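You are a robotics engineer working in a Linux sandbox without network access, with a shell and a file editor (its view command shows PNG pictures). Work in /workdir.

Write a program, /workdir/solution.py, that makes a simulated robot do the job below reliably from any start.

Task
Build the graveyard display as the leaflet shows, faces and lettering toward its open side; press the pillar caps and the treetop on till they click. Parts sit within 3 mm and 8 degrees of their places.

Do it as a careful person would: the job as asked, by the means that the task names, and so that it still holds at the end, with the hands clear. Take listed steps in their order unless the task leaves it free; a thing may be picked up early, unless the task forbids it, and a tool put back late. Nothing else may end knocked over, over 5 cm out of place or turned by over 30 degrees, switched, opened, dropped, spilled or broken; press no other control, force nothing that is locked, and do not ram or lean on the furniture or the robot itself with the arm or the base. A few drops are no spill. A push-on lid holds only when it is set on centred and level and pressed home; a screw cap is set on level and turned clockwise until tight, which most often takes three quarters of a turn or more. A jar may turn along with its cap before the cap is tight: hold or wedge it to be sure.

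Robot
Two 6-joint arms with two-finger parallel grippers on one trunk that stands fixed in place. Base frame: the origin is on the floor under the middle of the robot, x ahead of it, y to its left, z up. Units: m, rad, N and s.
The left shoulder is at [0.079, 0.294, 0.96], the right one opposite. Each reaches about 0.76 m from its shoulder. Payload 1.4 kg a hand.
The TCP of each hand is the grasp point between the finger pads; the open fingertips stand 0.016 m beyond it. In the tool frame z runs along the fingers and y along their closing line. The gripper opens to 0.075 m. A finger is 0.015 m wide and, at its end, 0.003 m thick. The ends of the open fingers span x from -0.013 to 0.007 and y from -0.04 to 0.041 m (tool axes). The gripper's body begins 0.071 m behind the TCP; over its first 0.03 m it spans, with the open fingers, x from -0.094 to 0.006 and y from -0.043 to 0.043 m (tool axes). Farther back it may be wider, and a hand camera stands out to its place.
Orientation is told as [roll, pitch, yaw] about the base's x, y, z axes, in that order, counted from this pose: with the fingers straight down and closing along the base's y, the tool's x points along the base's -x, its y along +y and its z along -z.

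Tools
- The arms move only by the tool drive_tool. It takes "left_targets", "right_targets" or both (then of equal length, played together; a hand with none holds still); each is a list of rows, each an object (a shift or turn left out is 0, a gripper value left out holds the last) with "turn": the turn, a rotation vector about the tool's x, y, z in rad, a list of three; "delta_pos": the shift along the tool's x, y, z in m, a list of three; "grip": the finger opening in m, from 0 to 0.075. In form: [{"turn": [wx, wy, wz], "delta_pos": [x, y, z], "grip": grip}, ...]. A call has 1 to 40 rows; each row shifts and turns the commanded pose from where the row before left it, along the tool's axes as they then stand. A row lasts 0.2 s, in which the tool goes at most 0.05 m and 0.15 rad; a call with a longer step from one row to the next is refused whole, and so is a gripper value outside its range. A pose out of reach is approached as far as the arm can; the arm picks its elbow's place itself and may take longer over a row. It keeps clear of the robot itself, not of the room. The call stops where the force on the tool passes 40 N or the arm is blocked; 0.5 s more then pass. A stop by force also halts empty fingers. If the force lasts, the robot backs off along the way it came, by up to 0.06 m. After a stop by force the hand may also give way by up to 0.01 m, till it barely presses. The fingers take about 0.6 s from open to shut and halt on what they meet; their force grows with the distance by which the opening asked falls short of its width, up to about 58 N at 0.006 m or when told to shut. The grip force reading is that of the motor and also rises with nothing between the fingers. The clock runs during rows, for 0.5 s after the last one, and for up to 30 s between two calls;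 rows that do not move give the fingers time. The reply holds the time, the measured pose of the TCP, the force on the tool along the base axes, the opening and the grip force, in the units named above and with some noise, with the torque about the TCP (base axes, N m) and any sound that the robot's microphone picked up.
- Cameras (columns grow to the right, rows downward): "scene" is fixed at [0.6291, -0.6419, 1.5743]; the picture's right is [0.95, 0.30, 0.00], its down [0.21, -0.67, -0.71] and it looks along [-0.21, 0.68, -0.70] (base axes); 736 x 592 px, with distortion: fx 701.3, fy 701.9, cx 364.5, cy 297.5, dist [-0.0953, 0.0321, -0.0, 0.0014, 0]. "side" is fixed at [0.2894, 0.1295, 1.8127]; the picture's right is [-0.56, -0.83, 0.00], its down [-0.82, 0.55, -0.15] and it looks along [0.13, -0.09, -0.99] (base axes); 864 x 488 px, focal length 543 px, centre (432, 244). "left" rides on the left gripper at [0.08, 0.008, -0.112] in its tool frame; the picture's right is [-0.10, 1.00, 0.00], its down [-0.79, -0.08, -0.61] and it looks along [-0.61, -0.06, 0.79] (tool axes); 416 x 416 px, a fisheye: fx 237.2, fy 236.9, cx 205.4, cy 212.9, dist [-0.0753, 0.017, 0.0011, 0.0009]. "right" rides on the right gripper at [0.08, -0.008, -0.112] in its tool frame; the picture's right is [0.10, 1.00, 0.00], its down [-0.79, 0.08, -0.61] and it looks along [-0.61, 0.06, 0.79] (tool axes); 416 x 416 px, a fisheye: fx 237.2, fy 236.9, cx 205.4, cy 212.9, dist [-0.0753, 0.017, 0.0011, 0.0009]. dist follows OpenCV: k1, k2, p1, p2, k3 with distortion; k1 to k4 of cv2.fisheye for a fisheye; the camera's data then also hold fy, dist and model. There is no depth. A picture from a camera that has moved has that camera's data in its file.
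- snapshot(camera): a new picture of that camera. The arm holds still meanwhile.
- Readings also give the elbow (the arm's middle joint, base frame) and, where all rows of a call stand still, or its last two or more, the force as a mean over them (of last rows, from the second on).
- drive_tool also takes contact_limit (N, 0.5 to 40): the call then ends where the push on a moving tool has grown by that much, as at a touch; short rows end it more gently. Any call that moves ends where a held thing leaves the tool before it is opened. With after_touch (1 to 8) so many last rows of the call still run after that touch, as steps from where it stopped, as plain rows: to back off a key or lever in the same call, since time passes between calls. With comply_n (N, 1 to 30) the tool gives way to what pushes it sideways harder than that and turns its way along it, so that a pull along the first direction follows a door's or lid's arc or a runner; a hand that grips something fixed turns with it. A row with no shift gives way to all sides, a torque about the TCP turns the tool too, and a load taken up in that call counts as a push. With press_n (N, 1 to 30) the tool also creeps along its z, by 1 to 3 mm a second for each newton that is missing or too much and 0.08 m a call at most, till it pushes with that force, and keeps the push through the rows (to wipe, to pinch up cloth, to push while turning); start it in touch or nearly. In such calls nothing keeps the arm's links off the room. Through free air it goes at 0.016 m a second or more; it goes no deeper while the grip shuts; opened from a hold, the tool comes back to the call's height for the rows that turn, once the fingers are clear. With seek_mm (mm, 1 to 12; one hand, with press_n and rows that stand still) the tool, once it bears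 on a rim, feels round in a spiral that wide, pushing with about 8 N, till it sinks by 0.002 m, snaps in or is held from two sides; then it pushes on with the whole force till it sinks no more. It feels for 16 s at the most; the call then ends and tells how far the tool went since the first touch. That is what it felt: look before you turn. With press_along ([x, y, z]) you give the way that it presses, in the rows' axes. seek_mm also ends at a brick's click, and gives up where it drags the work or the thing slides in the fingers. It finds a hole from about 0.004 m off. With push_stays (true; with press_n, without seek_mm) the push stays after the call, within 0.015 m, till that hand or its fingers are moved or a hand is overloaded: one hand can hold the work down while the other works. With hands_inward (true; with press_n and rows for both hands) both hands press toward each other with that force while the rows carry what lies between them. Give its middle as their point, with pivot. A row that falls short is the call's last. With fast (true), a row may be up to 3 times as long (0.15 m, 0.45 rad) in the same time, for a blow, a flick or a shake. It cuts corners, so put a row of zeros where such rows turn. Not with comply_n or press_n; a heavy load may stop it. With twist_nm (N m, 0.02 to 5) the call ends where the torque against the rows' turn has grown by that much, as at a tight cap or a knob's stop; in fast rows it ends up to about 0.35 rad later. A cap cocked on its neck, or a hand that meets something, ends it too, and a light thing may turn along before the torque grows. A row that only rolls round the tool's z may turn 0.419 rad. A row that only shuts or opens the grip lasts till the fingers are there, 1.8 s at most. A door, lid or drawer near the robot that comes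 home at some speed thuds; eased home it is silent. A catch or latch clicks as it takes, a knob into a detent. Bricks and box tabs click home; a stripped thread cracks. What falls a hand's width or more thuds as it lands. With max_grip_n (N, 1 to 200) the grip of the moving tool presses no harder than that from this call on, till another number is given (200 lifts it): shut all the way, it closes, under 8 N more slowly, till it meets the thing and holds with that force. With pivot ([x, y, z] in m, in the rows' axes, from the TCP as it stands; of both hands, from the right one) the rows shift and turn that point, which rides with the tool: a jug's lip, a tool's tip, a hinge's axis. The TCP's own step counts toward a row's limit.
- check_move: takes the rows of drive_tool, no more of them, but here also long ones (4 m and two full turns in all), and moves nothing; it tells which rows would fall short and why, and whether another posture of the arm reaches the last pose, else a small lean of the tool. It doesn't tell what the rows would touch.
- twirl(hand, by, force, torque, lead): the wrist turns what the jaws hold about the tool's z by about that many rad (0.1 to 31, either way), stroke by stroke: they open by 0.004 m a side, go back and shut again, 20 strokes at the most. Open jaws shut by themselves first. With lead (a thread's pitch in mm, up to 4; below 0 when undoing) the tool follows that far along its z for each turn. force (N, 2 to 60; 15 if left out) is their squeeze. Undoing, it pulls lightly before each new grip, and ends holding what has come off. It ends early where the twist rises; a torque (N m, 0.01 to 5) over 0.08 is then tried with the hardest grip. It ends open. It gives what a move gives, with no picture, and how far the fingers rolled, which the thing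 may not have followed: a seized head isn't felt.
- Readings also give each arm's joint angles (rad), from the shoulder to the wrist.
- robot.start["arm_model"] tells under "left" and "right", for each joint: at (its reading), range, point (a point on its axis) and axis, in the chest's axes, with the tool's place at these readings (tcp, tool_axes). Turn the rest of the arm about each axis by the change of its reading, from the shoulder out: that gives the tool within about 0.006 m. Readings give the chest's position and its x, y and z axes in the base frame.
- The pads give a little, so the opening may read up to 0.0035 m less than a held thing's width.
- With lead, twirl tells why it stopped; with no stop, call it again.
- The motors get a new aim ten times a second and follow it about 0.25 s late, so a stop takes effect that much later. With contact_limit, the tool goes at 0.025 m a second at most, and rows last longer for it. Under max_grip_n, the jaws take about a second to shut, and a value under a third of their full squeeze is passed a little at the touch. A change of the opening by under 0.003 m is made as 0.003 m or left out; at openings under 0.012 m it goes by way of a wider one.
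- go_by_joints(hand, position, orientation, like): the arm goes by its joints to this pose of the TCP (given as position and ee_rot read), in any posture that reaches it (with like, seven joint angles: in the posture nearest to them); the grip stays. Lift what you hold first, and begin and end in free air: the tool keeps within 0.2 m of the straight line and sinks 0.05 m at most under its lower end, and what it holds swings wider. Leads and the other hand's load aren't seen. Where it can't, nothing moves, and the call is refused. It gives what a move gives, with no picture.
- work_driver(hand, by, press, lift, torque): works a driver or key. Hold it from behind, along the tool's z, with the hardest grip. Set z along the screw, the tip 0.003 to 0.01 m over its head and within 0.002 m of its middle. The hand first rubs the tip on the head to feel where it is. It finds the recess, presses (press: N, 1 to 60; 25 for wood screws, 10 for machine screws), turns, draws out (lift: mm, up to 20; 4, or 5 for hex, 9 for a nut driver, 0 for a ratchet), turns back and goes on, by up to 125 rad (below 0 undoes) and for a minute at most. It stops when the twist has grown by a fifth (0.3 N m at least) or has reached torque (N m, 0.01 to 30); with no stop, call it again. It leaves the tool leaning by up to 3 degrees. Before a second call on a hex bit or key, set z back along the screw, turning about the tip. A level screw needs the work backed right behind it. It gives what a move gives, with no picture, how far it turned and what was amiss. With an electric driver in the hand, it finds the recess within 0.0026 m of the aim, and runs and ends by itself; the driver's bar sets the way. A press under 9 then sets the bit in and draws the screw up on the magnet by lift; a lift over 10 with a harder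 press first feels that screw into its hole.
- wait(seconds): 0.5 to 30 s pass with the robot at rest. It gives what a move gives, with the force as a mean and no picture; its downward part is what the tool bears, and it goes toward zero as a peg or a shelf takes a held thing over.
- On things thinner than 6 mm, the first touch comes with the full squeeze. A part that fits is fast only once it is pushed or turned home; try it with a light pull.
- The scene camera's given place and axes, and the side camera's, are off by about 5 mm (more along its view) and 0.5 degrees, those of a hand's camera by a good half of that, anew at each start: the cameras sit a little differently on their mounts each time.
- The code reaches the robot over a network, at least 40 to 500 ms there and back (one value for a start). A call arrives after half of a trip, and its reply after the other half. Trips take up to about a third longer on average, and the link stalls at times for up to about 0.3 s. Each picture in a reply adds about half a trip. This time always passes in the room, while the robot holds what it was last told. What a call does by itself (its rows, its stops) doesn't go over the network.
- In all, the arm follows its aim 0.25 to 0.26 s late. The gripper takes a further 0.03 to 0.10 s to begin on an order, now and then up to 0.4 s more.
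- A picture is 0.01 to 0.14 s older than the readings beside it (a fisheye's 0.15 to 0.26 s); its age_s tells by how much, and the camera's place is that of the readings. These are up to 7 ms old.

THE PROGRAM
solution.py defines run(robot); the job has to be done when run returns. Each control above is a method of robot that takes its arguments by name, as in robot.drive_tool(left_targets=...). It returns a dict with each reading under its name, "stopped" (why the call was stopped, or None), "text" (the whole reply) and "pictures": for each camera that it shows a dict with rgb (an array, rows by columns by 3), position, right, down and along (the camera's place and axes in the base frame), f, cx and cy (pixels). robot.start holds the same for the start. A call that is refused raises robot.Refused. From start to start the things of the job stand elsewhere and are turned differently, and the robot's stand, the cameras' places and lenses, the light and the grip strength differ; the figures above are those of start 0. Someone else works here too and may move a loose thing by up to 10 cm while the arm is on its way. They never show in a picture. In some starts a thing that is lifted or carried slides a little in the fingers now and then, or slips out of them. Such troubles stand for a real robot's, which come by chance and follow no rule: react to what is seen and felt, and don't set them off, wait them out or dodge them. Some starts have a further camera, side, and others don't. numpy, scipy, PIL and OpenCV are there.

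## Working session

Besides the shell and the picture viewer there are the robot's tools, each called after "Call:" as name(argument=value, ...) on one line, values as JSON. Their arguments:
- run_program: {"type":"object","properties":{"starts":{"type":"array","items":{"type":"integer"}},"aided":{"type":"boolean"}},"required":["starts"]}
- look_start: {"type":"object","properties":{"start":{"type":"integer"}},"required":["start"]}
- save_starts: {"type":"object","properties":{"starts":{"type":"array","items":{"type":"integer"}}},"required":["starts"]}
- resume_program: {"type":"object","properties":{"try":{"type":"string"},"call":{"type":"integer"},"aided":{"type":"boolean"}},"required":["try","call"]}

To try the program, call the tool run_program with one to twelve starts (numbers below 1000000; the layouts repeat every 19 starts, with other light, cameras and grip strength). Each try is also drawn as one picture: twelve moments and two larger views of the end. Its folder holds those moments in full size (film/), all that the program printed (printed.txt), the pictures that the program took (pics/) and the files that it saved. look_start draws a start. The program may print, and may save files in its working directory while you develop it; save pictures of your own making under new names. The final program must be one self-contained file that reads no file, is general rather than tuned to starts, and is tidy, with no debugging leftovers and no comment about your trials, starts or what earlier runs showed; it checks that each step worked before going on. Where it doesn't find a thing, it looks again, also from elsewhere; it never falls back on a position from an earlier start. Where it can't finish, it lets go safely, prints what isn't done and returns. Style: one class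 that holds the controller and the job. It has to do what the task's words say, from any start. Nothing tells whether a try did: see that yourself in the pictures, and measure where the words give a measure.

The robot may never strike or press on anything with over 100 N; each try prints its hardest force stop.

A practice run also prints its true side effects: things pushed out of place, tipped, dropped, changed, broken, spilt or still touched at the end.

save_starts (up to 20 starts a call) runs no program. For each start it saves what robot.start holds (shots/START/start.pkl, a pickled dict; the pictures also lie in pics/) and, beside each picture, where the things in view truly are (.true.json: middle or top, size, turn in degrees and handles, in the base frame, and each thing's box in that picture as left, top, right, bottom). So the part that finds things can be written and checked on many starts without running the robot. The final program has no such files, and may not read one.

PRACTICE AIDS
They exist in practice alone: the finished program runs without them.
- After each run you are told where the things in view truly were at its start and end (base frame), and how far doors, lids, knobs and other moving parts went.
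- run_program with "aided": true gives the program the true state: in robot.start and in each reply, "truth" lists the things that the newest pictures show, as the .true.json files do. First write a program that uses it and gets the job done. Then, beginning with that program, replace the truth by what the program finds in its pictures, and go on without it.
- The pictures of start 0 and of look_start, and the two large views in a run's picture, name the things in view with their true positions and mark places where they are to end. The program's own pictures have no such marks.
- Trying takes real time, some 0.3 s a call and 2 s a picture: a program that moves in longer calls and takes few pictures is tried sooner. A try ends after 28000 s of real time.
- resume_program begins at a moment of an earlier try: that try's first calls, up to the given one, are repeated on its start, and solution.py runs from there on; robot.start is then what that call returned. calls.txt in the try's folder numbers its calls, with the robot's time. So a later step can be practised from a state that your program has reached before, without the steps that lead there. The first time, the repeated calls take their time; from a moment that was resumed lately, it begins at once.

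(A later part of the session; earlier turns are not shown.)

```bash
cd /workdir && cat src/b_things.py
```

```text
def plinth_shape():
    pockets = [block(i * 68, j * 68, 18.6, 18.6, 3.5, 17) for i in (-1, 1) for j in (-1, 1)]
    pockets += [block(4, 38, 31, 10.8, 3.5, 17), block(42, 38, 13, 8.8, 3.5, 17), block(4, 4, 25.2, 33.2, 3.5, 17),
                lathe([(8.5, 3.5), (8.5, 17)], -36, 36)]
    return model([solid(block(0, 0, 168, 168, 0, 15), "grass", [solid(pocket, "bare") for pocket in pockets]),
                  solid(block(0, -74, 84.3, 13.3, 14, 15.5), "label"), solid(block(0, -74, 77, 5.5, 14, 15.55), "text")]
                 + [solid(lathe([(2.7, 14), (2.7, 24.8), (2, 26.6)], x, y, 12), "peg")
                    for x, y in ((-38, -2), (42, -6), (-36, -42), (6, -46))])


def pillar_shape():
    grooves = [solid(block(s * 10.1, 0, 10, 5.2, 11.8, 70), "groove") for s in (-1, 1)]
    grooves += [solid(block(0, s * 10.1, 5.2, 10, 11.8, 70), "groove") for s in (-1, 1)]
    return model([solid(block(0, 0, 18, 18, 0, 10.6), "stone"),
                  solid(block(0, 0, 17.7, 17.7, 9.6, 57.2), "stone", grooves),
                  solid(lathe([(4.3, 56), (4.3, 61.3), (1.9, 64.3)], sides=10), "stone")])


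def cap_shape():
    return model([solid(lathe([(11.5, 0), (11.7, 5), (11.3, 7.4), (3, 8.8)], sides=16), "stone",
                        [solid(lathe([(4.2, -3), (4.2, 7)], sides=10), "groove")]),
                  solid(egg((0, 0, 16), (6.65, 6.65, 6.5)), "stone")])


def headstone_shape():
    outline = [(15 * np.cos(a), 39.7 + 14.9 * np.sin(a)) for a in np.linspace(0, np.pi, 9)] + [(15, 0), (-15, 0)]
    return model([solid([(x, y, z) for x, z in outline for y in (-5, 5)], "stone"),
                  solid(block(0, -5, 21, 0.2, 37.3, 44.4), "writing")])


def cross_shape():
    return model([solid(block(0, 0, 12, 8, 0, 57.5), "stone"), solid(block(0, 0, 28, 8, 37, 46), "stone")])


def trunk_shape():
    return model([solid(lathe([(7.6, 0), (7.6, 13.6), (6, 61.4)], sides=14), "bark"),
                  solid(lathe([(2.8, 60), (2.8, 68.3), (0.8, 71)], sides=10), "bark")])


def treetop_shape():
    boughs = [[(-3.7, 1.2, 13.5), (-9.6, 7.8, 28.4), (-9.8, 10.3, 33.9), (-16.3, 12, 47.2)],
              [(5.9, 4.1, 16.9), (11.4, 6.1, 26.4), (15.5, 6.4, 35.1), (20.3, 10.3, 42.7)],
              [(0.6, -3.9, 15.7), (1.4, -9.7, 23.1), (-1.4, -12.9, 33.5), (0.5, -19.4, 41.5)]]
    twigs = [[(-10.5, 5.4, 25.8), (-17.3, 2.4, 28.9), (-21.9, 1, 35.7)], [(-10, 9, 32.6), (-4.8, 10.2, 38.4), (0.7, 12, 47.8)],
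             [(14.8, 5, 31.9), (11.5, 0, 39.9), (11.4, -3.3, 47.8)], [(-1.5, -11.9, 35), (-3.7, -8.6, 39), (-7.1, -5, 48.4)],
             [(0.1, -9.5, 24.7), (8.7, -15.7, 28.7), (12.5, -19, 35.3)]]
    solids = [solid(lathe([(8.2, 0), (8.5, 3.5), (8.4, 12.3), (3.6, 20.6)], sides=14), "bark",
                    [solid(lathe([(3.8, -3), (3.8, 10)], sides=10), "soil")])]
    for lines, radii in ((boughs, (3.2, 2.7, 1.95, 0.95)), (twigs, (1.6, 1.2, 0.55))):
        solids += [solid(limb(line[i], line[i + 1], radii[i], radii[i + 1], 6), "bark")
                   for line in lines for i in range(len(line) - 1)]
    return model(solids)


def mound_shape():
    moss = np.array(lathe([(1, 20.5), (1, 24), (0.71, 26.5)], sides=12)) * (12, 16.1, 1)
    return model([solid(block(0, 0, 23.8, 32, 0, 21.5), "soil"), solid(moss, "moss")])


def pumpkin_shape(paint, radii, height, top):
    profile = zip(radii, np.array([0, 0.13, 0.36, 0.6, 0.85, 1]) * height)
    return model([solid(lathe(profile, sides=14), paint),
                  solid(lathe([(3.7, height - 2), (1.6, top)], sides=6), "stalk")])


def ghost_shape():
    sheet = solid(lathe([(11.8, 0), (9.7, 27), (8.8, 33), (6.5, 37), (3.5, 39)], sides=16), "white")
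    eyes = [solid(egg((s * 3.85, -8.3, 28.9), (1.7, 1.2, 2.2), 6), "ink") for s in (-1, 1)]
    return model([sheet, solid(egg((0, -9.5, 21.9), (1.8, 1.2, 2.5), 6), "ink")] + eyes)


def doll_shape():
    solids = [solid(lathe([(11, 0), (11.5, 3), (10.4, 11), (7.3, 20.5)], sides=14), "dress"),
              solid(egg((0, -0.2, 32.1), (10.5, 10.5, 10.5)), "white"),
              solid(egg((0, 0, 0), (13.3, 12.8, 9.1)) @ rot_x(-0.75).T + (0, 4.5, 35.9), "hair"),
              solid(lathe([(10.5, 21), (9.5, 24)], sides=10), "white"),
              solid(egg((0, -10.6, 32.9), (1.5, 1, 1.3), 6), "hair")]
    for s in (-1, 1):
        solids += [solid(limb((s * 9.6, -1.4, 17.7), (s * 10.5, -7.4, 9.4), 2.3, 2.3, 6), "white"),
                   solid(limb((s * 5.8, -6, 4.2), (s * 7.9, -16, 3.9), 3.1, 3.1, 6), "white"),
                   solid(egg((s * 8, -17, 4.6), (3.1, 2.6, 4.6), 6), "ink"),
                   solid(egg((s * 3.9, -9, 35.3), (1.3, 1, 1.3), 6), "ink")]
    return model(solids)


def fence_shape():
    solids = [solid(block(s * 59.7, 0, 5.6, 3.6, 0, 44), "iron") for s in (-1, 1)]
    solids += [solid(block(0, 0, 123, 4, low, high), "iron") for low, high in ((4, 8), (30, 33.3))]
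    for x in np.arange(-5, 6) * 9.83:
        solids += [solid(block(x, 0, 1.9, 1.9, 4, 39.2), "iron"),
                   solid(block(x, 0, 3.9, 1.9, 39, 39.2) + [(x, 0, 44)], "iron")]
    return model(solids)


def rack_shape():
    slots = [solid(block(0, k * 38.2, 128, 5.6, 4, 30), "bare") for k in (-1, 0, 1)]
    return model([solid(block(0, 0, 142.6, 107.4, 0, 14.6), "wood", slots)])


def stand_shape():
    slots = [block(-51.9, 0, 31.4, 11, 4, 30), block(7.5, 0, 14, 9, 4, 30), lathe([(8.7, 4), (8.7, 30)], 61.8, 0, 14)]
    return model([solid(block(0, 0, 156, 40, 0, 13), "wood", [solid(slot, "bare") for slot in slots])])


def leaflet_shape(x=0.0, y=0.0):
    """A leaning card on its easel, from the middle of its foot."""
    card = [(x + i * 210, y + j + 99 * k, 280 * k) for i in (-1, 1) for j in (0, 3) for k in (0, 1)]
    return model([solid(card, "paper"), solid(block(x, y + 68, 420, 130, 0, 3) + card[1::2], "easel")])


def bench_shape():
    """The table, the wall and the other kit, from the middle of the fence rack."""
    return model([solid(block(500, -2, 1250, 500, -30, 0), "table"), solid(block(500, 455, 2400, 400, -100, 900), "easel"),
                  solid(block(533.5, -102.5, 47, 195, 0, 14), "wood"), solid(block(533, -125, 22, 130, 14, 32), "other"),
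                  solid(lathe([(4, 14), (4, 95)], 533, -18, 6), "wood"), solid(egg((533, -18, 106), (19, 19, 23), 8), "other"),
                  solid(block(840, -95, 520, 270, 0, 35), "other"), solid(block(840, -40, 400, 110, 0, 90), "other")]
                 + leaflet_shape(740, 110).solids)


def hand_shape(side, gap):
    """The two fingers and their slides, in the tool's frame."""
    def section(z, outer, far, inner):
        return [(x, y, z) for x in (6.3, far) for y in (inner, outer)]

    def slab(x0, x1, y0, y1, z0, z1):
        return [(x, y, z) for x in (x0, x1) for y in (y0, y1) for z in (z0, z1)]

    def finger(points, s):
        return solid([(x, side * s * (gap / MM / 2 + y), z) for x, y, z in points], "hand")

    solids = []
    knuckle = section(-4.3, 5.3, -20.9, 0.6)
    for s, upper in ((1, section(-51.3, 24, -59.5, 3.2) + section(-70.7, 24.5, -75.5, 4.2)),
                     (-1, section(-55.1, 25.8, -62.6, 3.4) + section(-62.7, 25.3, -68.9, 3.8))):
        solids += [finger(section(15.5, 2.75, -4.8, 0.4) + section(9.3, 4.5, -10.9, 0.5) + knuckle, s),
                   finger(knuckle + upper, s)]
    return model(solids + [finger(slab(7, -12, -34.6, 5, -64.5, -70.7), 1), finger(slab(7, -12, -34.6, -6, -70.7, -78), 1),
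                           finger(slab(-80, 0, 4, 24.5, -70.7, -66.7), 1)])


PALM = model([solid(block(-40, 0, 96, 92, -99, -73), "hand"), solid(lathe([(33, -95), (33, -170)], -44, 0, 12), "hand")])


BEAM = model([solid(block(60, 0, 270, 900, 815, 900), "hand"), solid(lathe([(45, 900), (45, 1900)], 10, 0, 8), "hand")])
FURNITURE = model(bench_shape().solids[1:])
TABLE = 0.74
ROUND = 24
X, Y, Z = np.eye(3)


def make_kind(name, shape, turns, pinches=(), rests=(), rights=0, bulk=None):
    """turns: in how many yaws it looks the same. pinches: middle, yaw of the closing line (None for any) and width.

    rests: what points up when it lies on the table. rights: from what lean, in degrees, it falls upright."""
    return Record(name=name, shape=shape, turns=turns, pinches=pinches, rights=rights, bulk=bulk or shape, grasps=None,
                  rests=[np.array(up) / norm(up) for up in (Z, *rests)], points=skin(bulk or shape, 0.006))


def upright_pinches(heights, yaw, width):
    return [((0, 0, z), yaw, width) for z in heights]


KINDS = {kind.name: kind for kind in [
    make_kind("plinth", plinth_shape(), 1), make_kind("rack", rack_shape(), 2), make_kind("stand", stand_shape(), 1),
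    make_kind("leaflet", leaflet_shape(), 1),
    make_kind("yellow pumpkin", pumpkin_shape("yellow", (8.2, 9.8, 11.1, 10.9, 8.7, 5.7), 17, 22.1), ROUND,
              upright_pinches([8], None, 23), [X, (1, 0, -1)], 20),
    make_kind("orange pumpkin", pumpkin_shape("orange", (7, 11.9, 14.4, 14.3, 11.8, 3.5), 22.7, 27.6), ROUND,
              upright_pinches([11], None, 30), [X, (1, 0, -1)], 20),
    make_kind("mound", mound_shape(), 2, upright_pinches([10, 18.5], 0, 24) + upright_pinches([10, 18.5], 90, 32),
              [X, Y, -Z], 20),
    make_kind("cross", cross_shape(), 2, upright_pinches([26, 41, 51], 90, 8) + upright_pinches([26, 53], 0, 12)
              + upright_pinches([41.5], 0, 28), [Y]),
    make_kind("headstone", headstone_shape(), 1, upright_pinches([28, 42], 90, 10) + upright_pinches([22, 34], 0, 30),
              [X, -X, Y, -Y]),
    make_kind("doll", doll_shape(), 1, upright_pinches([15.5], None, 23), [X, -X, -Y, (0, 1, 0.2)],
              bulk=model([solid(lathe([(11.5, 0), (11.5, 20), (10, 38), (5, 45)], sides=16), "dress"),
                          solid(block(0, -10, 21, 16, 0, 7), "white")])),
    make_kind("ghost", ghost_shape(), 1, upright_pinches([12, 20], None, 23), [X, -X, Y, -Y]),
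    make_kind("trunk", trunk_shape(), ROUND, upright_pinches([26, 40, 54], None, 14), [X]),
    make_kind("pillar", pillar_shape(), 4, upright_pinches([24, 37, 49], 0, 18), [X]),
    make_kind("fence", fence_shape(), 2, [((x, 0, z), 90, 4) for x in (0, -30, 30) for z in (32, 38)], [Y],
              bulk=model([solid(block(0, 0, 125, 4, 0, 44), "iron")])),
    make_kind("cap", cap_shape(), ROUND, upright_pinches([6.3], None, 23.4), [X, (0.9, 0, -0.42)], 30),
    make_kind("treetop", treetop_shape(), 1, upright_pinches([7], None, 17),
              [(-0.06, -0.99, 0.1), (0.89, 0.44, 0.1), (-0.8, 0.6, 0.1)])]}


def make_seat(name, kind, x, y, z, depth, yaw=0, on=()):
    """A place on the plinth: how deep the part goes in, and the seats whose parts carry it."""
    return Record(name=name, kind=KINDS[kind], place=pose(np.array([x, y, z]) * MM, rot_z(yaw * DEG)),
                  depth=depth * MM, on=on, clicks=kind in ("cap", "treetop"))


CORNERS = {"back left": (-68, 68), "back right": (68, 68), "front left": (-68, -68), "front right": (68, -68)}
SEATS = [make_seat(kind, kind, x, y, z, 11.5) for kind, x, y, z in (
    ("yellow pumpkin", -36, -42, 15), ("orange pumpkin", 42, -6, 15), ("mound", 4, 4, 3.5), ("cross", 42, 38, 3.5),
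    ("headstone", 4, 38, 3.5), ("doll", 6, -46, 15), ("ghost", -38, -2, 15), ("trunk", -36, 36, 3.5))]
SEATS += [make_seat(corner + " pillar", "pillar", x, y, 3.5, 11.5) for corner, (x, y) in CORNERS.items()]
SEATS += [make_seat("back fence", "fence", 0, 68, 15.3, 45.5, 0, ("back left pillar", "back right pillar")),
          make_seat("left fence", "fence", -68, 0, 15.3, 45.5, 90, ("front left pillar", "back left pillar")),
          make_seat("right fence", "fence", 68, 0, 15.3, 45.5, 90, ("front right pillar", "back right pillar"))]
SEATS += [make_seat(corner + " cap", "cap", x, y, 60.7, 7.2, 0, (corner + " pillar",)) for corner, (x, y) in CORNERS.items()]
SEATS += [make_seat("treetop", "treetop", -36, 36, 64.9, 9.6, 0, ("trunk",))]
```

```bash
cd /workdir && cat src/c_vision.py src/d_arms.py
```

```text
# ---------------------------------------------------------------- cameras

SUBPIXELS = np.array([[0.125, -0.375], [0.375, 0.125], [-0.125, 0.375], [-0.375, -0.125]])
LUMA = np.array([0.299, 0.587, 0.114], np.float32)
HUE_BLUR = 1.15
STRESS_HUE = (2.2 * np.eye(3) - 1.2 * LUMA).astype(np.float32)


def to_pixels(lens, points):
    """Pixels of points given in the camera's frame."""
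    x, y, z = np.moveaxis(np.asarray(points, float), -1, 0)
    k = lens.dist
    if lens.fisheye:
        radius = np.hypot(x, y) + 1e-12
        angle = np.minimum(np.arctan2(radius, z), 1.7)
        a2 = angle * angle
        scale = angle * (1 + a2 * (k[0] + a2 * (k[1] + a2 * (k[2] + a2 * k[3])))) / radius
        x, y = x * scale, y * scale
    else:
        z = np.maximum(z, 1e-3)
        x, y = x / z, y / z
        r2 = np.minimum(x * x + y * y, 1.5)
        scale = 1 + r2 * (k[0] + r2 * (k[1] + r2 * k[4]))
        x, y = (x * scale + 2 * k[2] * x * y + k[3] * (r2 + 2 * x * x),
                y * scale + 2 * k[3] * x * y + k[2] * (r2 + 2 * y * y))
    return np.stack([lens.fx * x + lens.cx, lens.fy * y + lens.cy], -1)


def to_rays(lens, pixels):
    """Unit rays, in the camera's frame, through pixels."""
    pixels = np.asarray(pixels, float)
    x, y = (pixels[..., 0] - lens.cx) / lens.fx, (pixels[..., 1] - lens.cy) / lens.fy
    k = lens.dist
    if lens.fisheye:
        radius = np.hypot(x, y) + 1e-12
        angle = radius
        for _ in range(8):
            a2 = angle * angle
            angle = radius / (1 + a2 * (k[0] + a2 * (k[1] + a2 * (k[2] + a2 * k[3]))))
        return np.stack([np.sin(angle) * x / radius, np.sin(angle) * y / radius, np.cos(angle)], -1)
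    a, b = x, y
    for _ in range(6):
        r2 = a * a + b * b
        scale = 1 + r2 * (k[0] + r2 * (k[1] + r2 * k[4]))
        a, b = ((x - 2 * k[2] * a * b - k[3] * (r2 + 2 * a * a)) / scale,
                (y - 2 * k[3] * a * b - k[2] * (r2 + 2 * b * b)) / scale)
    rays = np.stack([a, b, np.ones_like(a)], -1)
    return rays / np.linalg.norm(rays, axis=-1, keepdims=True)


def make_lens(picture):
    height, width = picture["rgb"].shape[:2]
    dist = picture.get("dist")
    lens = Record(fx=picture["f"], fy=picture.get("fy", picture["f"]), cx=picture["cx"] - 0.5,
                  cy=picture["cy"] - 0.5, dist=np.zeros(5) if dist is None else np.r_[dist, 0.0], width=width,
                  height=height, fisheye=picture.get("model") == "fisheye", blur=0.6)
    grid = np.stack(np.meshgrid(np.arange(width), np.arange(height)), -1)
    lens.centre_rays = to_rays(lens, grid).astype(np.float32)
    lens.rays = np.empty((3, 4, height, width), np.float32)
    for i, offset in enumerate(SUBPIXELS):
        lens.rays[:, i] = np.moveaxis(to_rays(lens, grid + offset), -1, 0)
    along_u, along_v = np.gradient(lens.centre_rays, axis=1), np.gradient(lens.centre_rays, axis=0)
    area = np.sum(np.cross(along_u, along_v) * lens.centre_rays, -1, keepdims=True)
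    lens.du = np.cross(along_v, lens.centre_rays) / area
    lens.dv = np.cross(lens.centre_rays, along_u) / area
    lens.usable = np.ones((height, width), bool)
    if lens.fisheye:
        lens.usable = np.hypot(grid[..., 0] - lens.cx, grid[..., 1] - lens.cy) < 0.555 * width
    return lens


def given_pose(picture):
    u, _, vt = np.linalg.svd(np.array([picture["right"], picture["down"], picture["along"]], float).T)
    return pose(picture["position"], u @ vt)


def pixel_box(lens, points, margin, within=None):
    """Left, top, right and bottom of the pixels that points in the camera's frame cover, or None."""
    pixels = to_pixels(lens, points)
    within = within or (0, 0, lens.width, lens.height)
    low, high = pixels.min(0) - margin, pixels.max(0) + margin + 1
    box = (max(int(low[0]), within[0]), max(int(low[1]), within[1]),
           min(int(high[0]), within[2]), min(int(high[1]), within[3]))
    return box if box[2] > box[0] and box[3] > box[1] and points[:, 2].max() > 0.01 else None


# ---------------------------------------------------------------- drawing models

def pierce(part, place, rays):
    """Nearness (1 / distance) at which rays enter and leave a convex solid; low bits hold the face."""
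    normals = part.normals @ place[:3, :3].T
    gaps = part.offsets + normals @ place[:3, 3]
    gaps[np.abs(gaps) < 1e-7] = 1e-7
    order = np.argsort(gaps > 0, kind="stable").astype(np.int32)
    facing = int(np.sum(gaps < 0))
    nearness = (normals / gaps[:, None])[order].astype(np.float32) @ rays.reshape(3, -1)
    bits = nearness.view(np.int32)
    bits &= ~255
    bits |= order[:, None]
    shape = rays.shape[1:]
    enter = bits[:facing].min(0) if facing else np.zeros(bits.shape[1], np.int32)
    return enter.reshape(shape), np.maximum(bits[facing:].max(0), 0).reshape(shape)


def draw(lens, bodies, box, fine=True):
    """Nearness and face number (0 for none) that each subpixel in the box sees of the bodies."""
    samples = slice(0, 4 if fine else 1)
    size = (samples.stop, box[3] - box[1], box[2] - box[0])
    nearest, faces = np.zeros(size, np.int32), np.zeros(size, np.int32)
    first = 1
    for body in bodies:
        shape, place = body.shape, body.place
        if pixel_box(lens, apply(place, shape.frame), 3, box):
            for part in shape.solids:
                own = pixel_box(lens, apply(place, part.outline), 1.5, box)
                if not own:
                    continue
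                enter, leave = pierce(part, place, lens.rays[:, samples, own[1]:own[3], own[0]:own[2]])
                face = (enter & 255) + (first + part.first)
                for hole in part.holes:
                    cut = pixel_box(lens, apply(place, hole.outline), 1.5, own)
                    if cut:
                        start, end = pierce(hole, place, lens.rays[:, samples, cut[1]:cut[3], cut[0]:cut[2]])
                        area = np.s_[:, cut[1] - own[1]:cut[3] - own[1], cut[0] - own[0]:cut[2] - own[0]]
                        through = (start >= enter[area]) & (end < enter[area])
                        np.copyto(enter[area], end, where=through)
                        np.copyto(face[area], (end & 255) + (first + hole.first), where=through)
                area = np.s_[:, own[1] - box[1]:own[3] - box[1], own[0] - box[0]:own[2] - box[0]]
                seen = (enter > leave) & (enter > nearest[area])
                np.copyto(nearest[area], enter, where=seen)
                np.copyto(faces[area], face, where=seen)
        first += len(shape.normals)
    return nearest.view(np.float32), faces


def blurred(image, sigma):
    return cv2.GaussianBlur(image, (0, 0), sigma, borderType=cv2.BORDER_REPLICATE)


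def as_filmed(image, sigma):
    """The image as a camera with this blur gives it; cameras blur hue more than brightness."""
    hue = blurred(image, np.hypot(sigma, HUE_BLUR))
    return hue + (blurred(image @ LUMA, sigma) - hue @ LUMA)[..., None]


def smoothed(image, sigma):
    size = 2 * int(1.2 * sigma) + 1
    for _ in range(2):
        image = cv2.blur(image, (size, size), borderType=cv2.BORDER_REPLICATE)
    return image


def make_palette(bodies, view):
    """Starting colours of all faces: paint, lit from above, in the camera's cast."""
    up = view.pose[2, :3]
    owner = np.concatenate([[0]] + [np.full(len(b.shape.normals), i + 1) for i, b in enumerate(bodies)])
    paint = np.concatenate([[0]] + [b.shape.paints for b in bodies])
    rise = np.concatenate([[1.0]] + [b.shape.normals @ (b.place[:3, :3].T @ up) for b in bodies])
    return Record(owner=owner, group=owner * len(PAINTS) + paint, count=len(bodies) + 1,
                  base=(PAINT_COLOURS[paint] * view.cast * (0.72 + 0.28 * rise[:, None])).astype(np.float32),
                  shade=np.zeros(len(owner)), tint=np.zeros(((len(bodies) + 1) * len(PAINTS), 3)), light=None)


def imitate(image, usable, faces, palette, sigma, reach, rounds, freedom=1.0):
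    """Paint the drawn faces so that they look like the image. Returns the painting and pixel weights.

    Faces get their own brightness, paints their own tint, every body a smooth field of light, and
    the background a smooth field of colour."""
    count, (height, width) = palette.count, faces.shape[1:]
    owners = palette.owner[faces]
    present = np.flatnonzero(np.bincount(owners.ravel(), minlength=count))
    cover = {k: (owners == k).mean(0, dtype=np.float32) for k in present}
    spread = {k: blurred(cover[k], sigma) for k in present}
    lookup = owners * (height * width) + np.arange(height * width).reshape(height, width)
    scale = 3.0 + 0.05 * blurred(image, 2.0).sum(-1) / 3
    fresh = palette.light is None
    if fresh:
        palette.light = np.ones((count, height, width), np.float32)
        pure = (spread[0] ** 6 if 0 in spread else 0) * usable + np.float32(1e-6)
        wide = smoothed(image * pure[..., None], 3 * reach) / smoothed(pure, 3 * reach)[..., None]
        palette.ground = ((smoothed(image * pure[..., None], reach) + 0.02 * wide)
                          / (smoothed(pure, reach) + 0.02)[..., None])
    for step in range(rounds + 1):
        colours = palette.base * np.exp(palette.shade[:, None] + palette.tint[palette.group]).astype(np.float32)
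        colours[0] = 0
        light = palette.light.ravel()[lookup]
        painting = (colours.take(faces, 0) * light[..., None]).mean(0)
        if 0 in cover:
            painting += cover[0][..., None] * palette.ground
        painting = as_filmed(painting, sigma)
        error = image - painting
        stressed = cv2.transform(error, STRESS_HUE)
        misfit = np.einsum("ijk,ijk->ij", stressed, stressed) / (3 * scale * scale)
        weight = usable / (1 + misfit / (40.0 if fresh and step < 2 else 6.0))
        if step == rounds:
            return Record(painting=painting, error=stressed, weight=weight / (scale * scale), misfit=misfit,
                          spread=spread)
        bright = painting.sum(-1) + 12
        ratio = np.clip(error.sum(-1) / bright, -0.7, 1.0)
        if 0 in cover:
            share = weight * spread[0] ** 2
            palette.ground += (smoothed(error * share[..., None], reach)
                               / (smoothed(share, reach) + 0.02)[..., None])
        for k in present[present > 0]:
            share = weight * spread[k] ** 2
            if fresh and step == 0:
                change = np.sum(share * ratio * bright) / (np.sum(share * bright) + 1)
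            else:
                change = 0.6 * smoothed(share * ratio, reach) / (smoothed(share, reach) + 0.05)
            palette.light[k] *= 1 + change
        if fresh and step == 0:
            continue
        seen, group = faces[0].ravel(), palette.group[faces[0]].ravel()
        share = (weight * bright / bright.mean()).ravel()
        stiff = 3.0 / freedom
        palette.shade += 0.6 * ((np.bincount(seen, share * ratio.ravel(), len(colours)) - stiff * palette.shade)
                                / (np.bincount(seen, share, len(colours)) + stiff))
        hue = ((error - ratio[..., None] * painting) * (3 / bright[..., None])).reshape(-1, 3)
        total = np.bincount(group, share, len(palette.tint))
        stiff = (5.0 + 0.15 * total) / freedom
        for c in range(3):
            palette.tint[:, c] += ((np.bincount(group, share * hue[:, c], len(total)) - stiff * palette.tint[:, c])
                                   / (total + stiff))


def pose_equations(lens, box, nearness, faces, palette, copy, index, origin):
    """Normal equations for the nudge of one body that makes the painting more like the image."""
    kernel = np.ones((5, 5), np.uint8)
    own = palette.owner[faces] == index + 1
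    mine = cv2.dilate(np.where(own, nearness, 0).max(0), kernel)
    others = cv2.dilate(np.where(own, 0, nearness).max(0), kernel)
    painting = cv2.transform(copy.painting, STRESS_HUE)
    slope_u = cv2.Sobel(painting, cv2.CV_32F, 1, 0, ksize=1, scale=0.5, borderType=cv2.BORDER_REPLICATE)
    slope_v = cv2.Sobel(painting, cv2.CV_32F, 0, 1, ksize=1, scale=0.5, borderType=cv2.BORDER_REPLICATE)
    sharp = np.einsum("ijk,ijk->ij", slope_u, slope_u) + np.einsum("ijk,ijk->ij", slope_v, slope_v)
    rows, columns = np.nonzero((mine > 0) & (mine >= others) & (sharp * copy.weight > 0.05))
    at = (rows + box[1], columns + box[0])
    near = mine[rows, columns, None]
    arm = lens.centre_rays[at] / near - origin
    pull = -(slope_u[rows, columns, :, None] * lens.du[at][:, None]
             + slope_v[rows, columns, :, None] * lens.dv[at][:, None]) * near[..., None]
    jacobian = np.concatenate([pull, np.cross(arm[:, None], pull)], -1).reshape(-1, 6)
    weighted = jacobian * np.repeat(copy.weight[rows, columns], 3)[:, None]
    return weighted.T @ jacobian, weighted.T @ copy.error[rows, columns].ravel()


def match(view, bodies, box, levels):
    """Nudge the bodies that have a prior (mean pose and information) until their drawing fits the view.

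    levels lists the extra blur of each round, in pixels. Each such body gets its evidence."""
    lens = view.lens
    area = np.s_[box[1]:box[3], box[0]:box[2]]
    sharp = view.image[area]
    usable = view.usable[area].astype(np.float32)
    palette = make_palette(bodies, view)
    for extra in levels:
        image = blurred(sharp, extra) if extra else sharp
        nearness, faces = draw(lens, bodies, box, fine=extra < 1.2)
        copy = imitate(image, usable, faces, palette, np.hypot(lens.blur, extra), 3.0 + 3 * extra,
                       3 if palette.light is None else 1, freedom=1 / (1 + extra * extra))
        for index, body in enumerate(bodies):
            if body.prior is None:
                continue
            normal, pull = pose_equations(lens, box, nearness, faces, palette, copy, index, body.place[:3, 3])
            trust = 0.05 / (1 + extra)
            body.evidence = Record(place=body.place, information=0.7 * trust * normal, pull=trust * pull)
            mean, information = body.prior
            step = np.linalg.solve(body.evidence.information + information,
                                   body.evidence.pull + information @ difference(mean, body.place))
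            limit = (1.5 + 1.5 * extra) * norm(body.place[:3, 3]) / lens.fx
            moved = norm(np.cross(step[:3], body.place[:3, 3])) / norm(body.place[:3, 3])
            body.place = nudged(body.place, step * min(1.0, limit / (moved + 0.5 * body.shape.radius * norm(step[3:]) + 1e-9)))
    copy.faces, copy.palette, copy.box = faces, palette, box
    return copy


def model_spread(thing, place):
    """Covariance of the error that a thing's imperfect model leaves in its fitted pose."""
    middle = apply(place, thing.shape.middle)
    spread = np.diag([(0.08 * MM) ** 2] * 3 + [(0.15 * MM / thing.shape.radius) ** 2] * 3)
    spread[:3, :3] += np.outer(middle, middle) * (0.08 * MM / thing.shape.radius) ** 2
    if thing.kind.turns == ROUND:
        spread[3:, 3:] += np.outer(place[:3, 2], place[:3, 2]) * 100
    back = lever(place[:3, 3] - middle)
    return back @ spread @ back.T


def sighting(origin, frame, evidence, spread):
    """Evidence on a frame's pose as seen from origin, weakened by a further spread."""
    keep = np.linalg.inv(np.eye(6) + evidence.information @ spread)
    information = keep @ evidence.information
    return Record(origin=origin, frame=frame, place=evidence.place, information=(information + information.T) / 2,
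                  pull=keep @ evidence.pull)


# ---------------------------------------------------------------- the arms

JOINT_LOW = np.array([-2.583, -1.536, 0.035, -1.536, 0.035, -2.059])
JOINT_HIGH = np.array([3.019, 2.059, 3.054, 1.536, 3.107, 2.059])
JOINT_READINGS = [0, 1, 3, 4, 5, 6]
JOINT_LAG = np.array([4.0, 16.0, 10.0, 9.5, 9.5, 7.3]) * 1e-3
UPPER_ARM, FOREARM, ELBOW_BEND = 0.264, np.hypot(0.245, 0.06), np.arctan2(0.06, 0.245)
WRIST_TO_TOOL = np.array([0.044, 0, 0.1664])
LINKS = np.array([pose(offset) for offset in ((0, 0, 0), (0.02, 0, 0), (0, 0, UPPER_ARM), (-0.06, 0, 0.245),
                                              (0, 0, 0.074), (0, 0, 0), WRIST_TO_TOOL)])
JOINT_AXES = np.array([2, 1, 1, 1, 0, 2])
JOINT_STIFFNESS = np.array([80.0, 80.0, 75.0, 10.0, 10.0, 10.0])
LINK_MASSES = [(1, (0, 0, 0.13), 1.2), (2, (-0.05, 0, 0.12), 0.9), (3, (0, 0, 0.06), 0.4), (4, (0, 0, 0.03), 0.35),
               (5, (0.005, 0, 0.07), 0.7)]
CAMERA_MOUNTS = {1: pose((0.08, 0.008, -0.1116), turn((-0.4950, -0.5468, 1.6012))),
                 -1: pose((0.08, -0.008, -0.1116), turn((-0.5330, -0.4824, 1.4158)))}
DOWNWARD = np.diag([-1.0, 1.0, -1.0])

# What lies between a joint's reading and its true angle, in mrad, as mean and spread: wander with the
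# posture, offset, sag per N m, play against the last motion, and play taken up by the wrist's weight.
FLAW_MEANS = np.r_[np.zeros(12), 0.74, 0, 5, 6, -2.7, -0.8, -0.1, -0.4, -1.2, -0.8, 2.2, 0.9, 0.7] * 1e-3
FLAW_SPREADS = np.r_[0.6, 0.6, 0.7, 1.5, 1.5, 1.5, 7, 9, 9, 40, 25, 40, 0.3, 0.7, 1.4, 6, 0.9, 0.5, 0.4, 0.6, 0.8, 0.8,
                     1, 0.7, 0.7] * 1e-3


def arm_root(side):
    return pose((0.06, 0.3 * side, 0.96))


def arm_frames(side, q):
    """The frames of the six joints and of the tool, from the arm's root, for one or many sets of angles."""
    angles = (np.asarray(q) - [0, 0, 0, 0, np.pi / 2, 0]) * [-side, 1, 1, 1, -side, -side]
    frames = np.broadcast_to(LINKS, angles.shape[:-1] + LINKS.shape).copy()
    joints, i, j = np.arange(6), (JOINT_AXES + 1) % 3, (JOINT_AXES + 2) % 3
    frames[..., joints, i, i] = frames[..., joints, j, j] = np.cos(angles)
    frames[..., joints, j, i], frames[..., joints, i, j] = np.sin(angles), -np.sin(angles)
    for k in range(1, 7):
        frames[..., k, :, :] = frames[..., k - 1, :, :] @ frames[..., k, :, :]
    return frames


def joint_axes(side, frames):
    return np.array([-side * UP, frames[1, :3, 1], frames[2, :3, 1], frames[3, :3, 1], -side * frames[4, :3, 0],
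                     -side * frames[5, :3, 2]])


def arm_jacobian(side, frames):
    axes = joint_axes(side, frames)
    return np.vstack([np.cross(axes, frames[6, :3, 3] - frames[:6, :3, 3]).T, axes.T])


def solve_arm(side, tools):
    """Joint angles for tool poses given from the arm's root, and how much the stretched arm has to spare."""
    turns = tools[..., :3, :3]
    wrist = tools[..., :3, 3] - turns @ WRIST_TO_TOOL
    bearing = np.arctan2(wrist[..., 1], wrist[..., 0])
    c, s = np.cos(bearing)[..., None], np.sin(bearing)[..., None]
    ahead, across = c * turns[..., 0, :] + s * turns[..., 1, :], c * turns[..., 1, :] - s * turns[..., 0, :]
    swing = np.arcsin(np.clip(-across[..., 2], -1, 1))
    pitch = np.arctan2(ahead[..., 2], turns[..., 2, 2]) % (2 * np.pi)
    roll = np.arctan2(across[..., 0], across[..., 1])
    x = np.hypot(wrist[..., 0], wrist[..., 1]) - 0.02 - 0.074 * np.sin(pitch)
    y = wrist[..., 2] - 0.074 * np.cos(pitch)
    span = np.hypot(x, y)
    bend = np.arccos(np.clip((span ** 2 - UPPER_ARM ** 2 - FOREARM ** 2) / (2 * UPPER_ARM * FOREARM), -1, 1))
    shoulder = np.arctan2(x, y) - np.arctan2(FOREARM * np.sin(bend), UPPER_ARM + FOREARM * np.cos(bend))
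    q = np.stack([-side * bearing, shoulder, bend + ELBOW_BEND, pitch - shoulder - bend - ELBOW_BEND,
                  np.pi / 2 - side * swing, -side * roll], -1)
    return q, UPPER_ARM + FOREARM - span


def flaw_table(side, q, way):
    """The matrix that turns an arm's flaws into errors of its joint angles."""
    frames = arm_frames(side, q)
    moments = np.zeros((6, 3))
    for link, centre, mass in LINK_MASSES:
        moments[:link + 1] += 9.81 * mass * (apply(frames[link], centre) - frames[:link + 1, :3, 3])
    axes = joint_axes(side, frames)
    load = moments[:, 0] * axes[:, 1] - moments[:, 1] * axes[:, 0]
    return np.hstack([np.eye(6), np.eye(6), np.diag(load)[:, 1:5], np.diag(way), np.diag(np.tanh(load / 0.03))[:, 3:]])


def hand_turn(bearing, tilt):
    """A hand that points down, then is tilted so that its fingers reach out toward the bearing."""
    return rot_z(bearing) @ rot_y(-tilt) @ DOWNWARD


def lever(offset):
    """The matrix that carries a nudge about one point over to a point this far from it."""
    out = np.eye(6)
    out[:3, 3:] = -skew(offset)
    return out


def both(rotation):
    return np.kron(np.eye(2), rotation)
```

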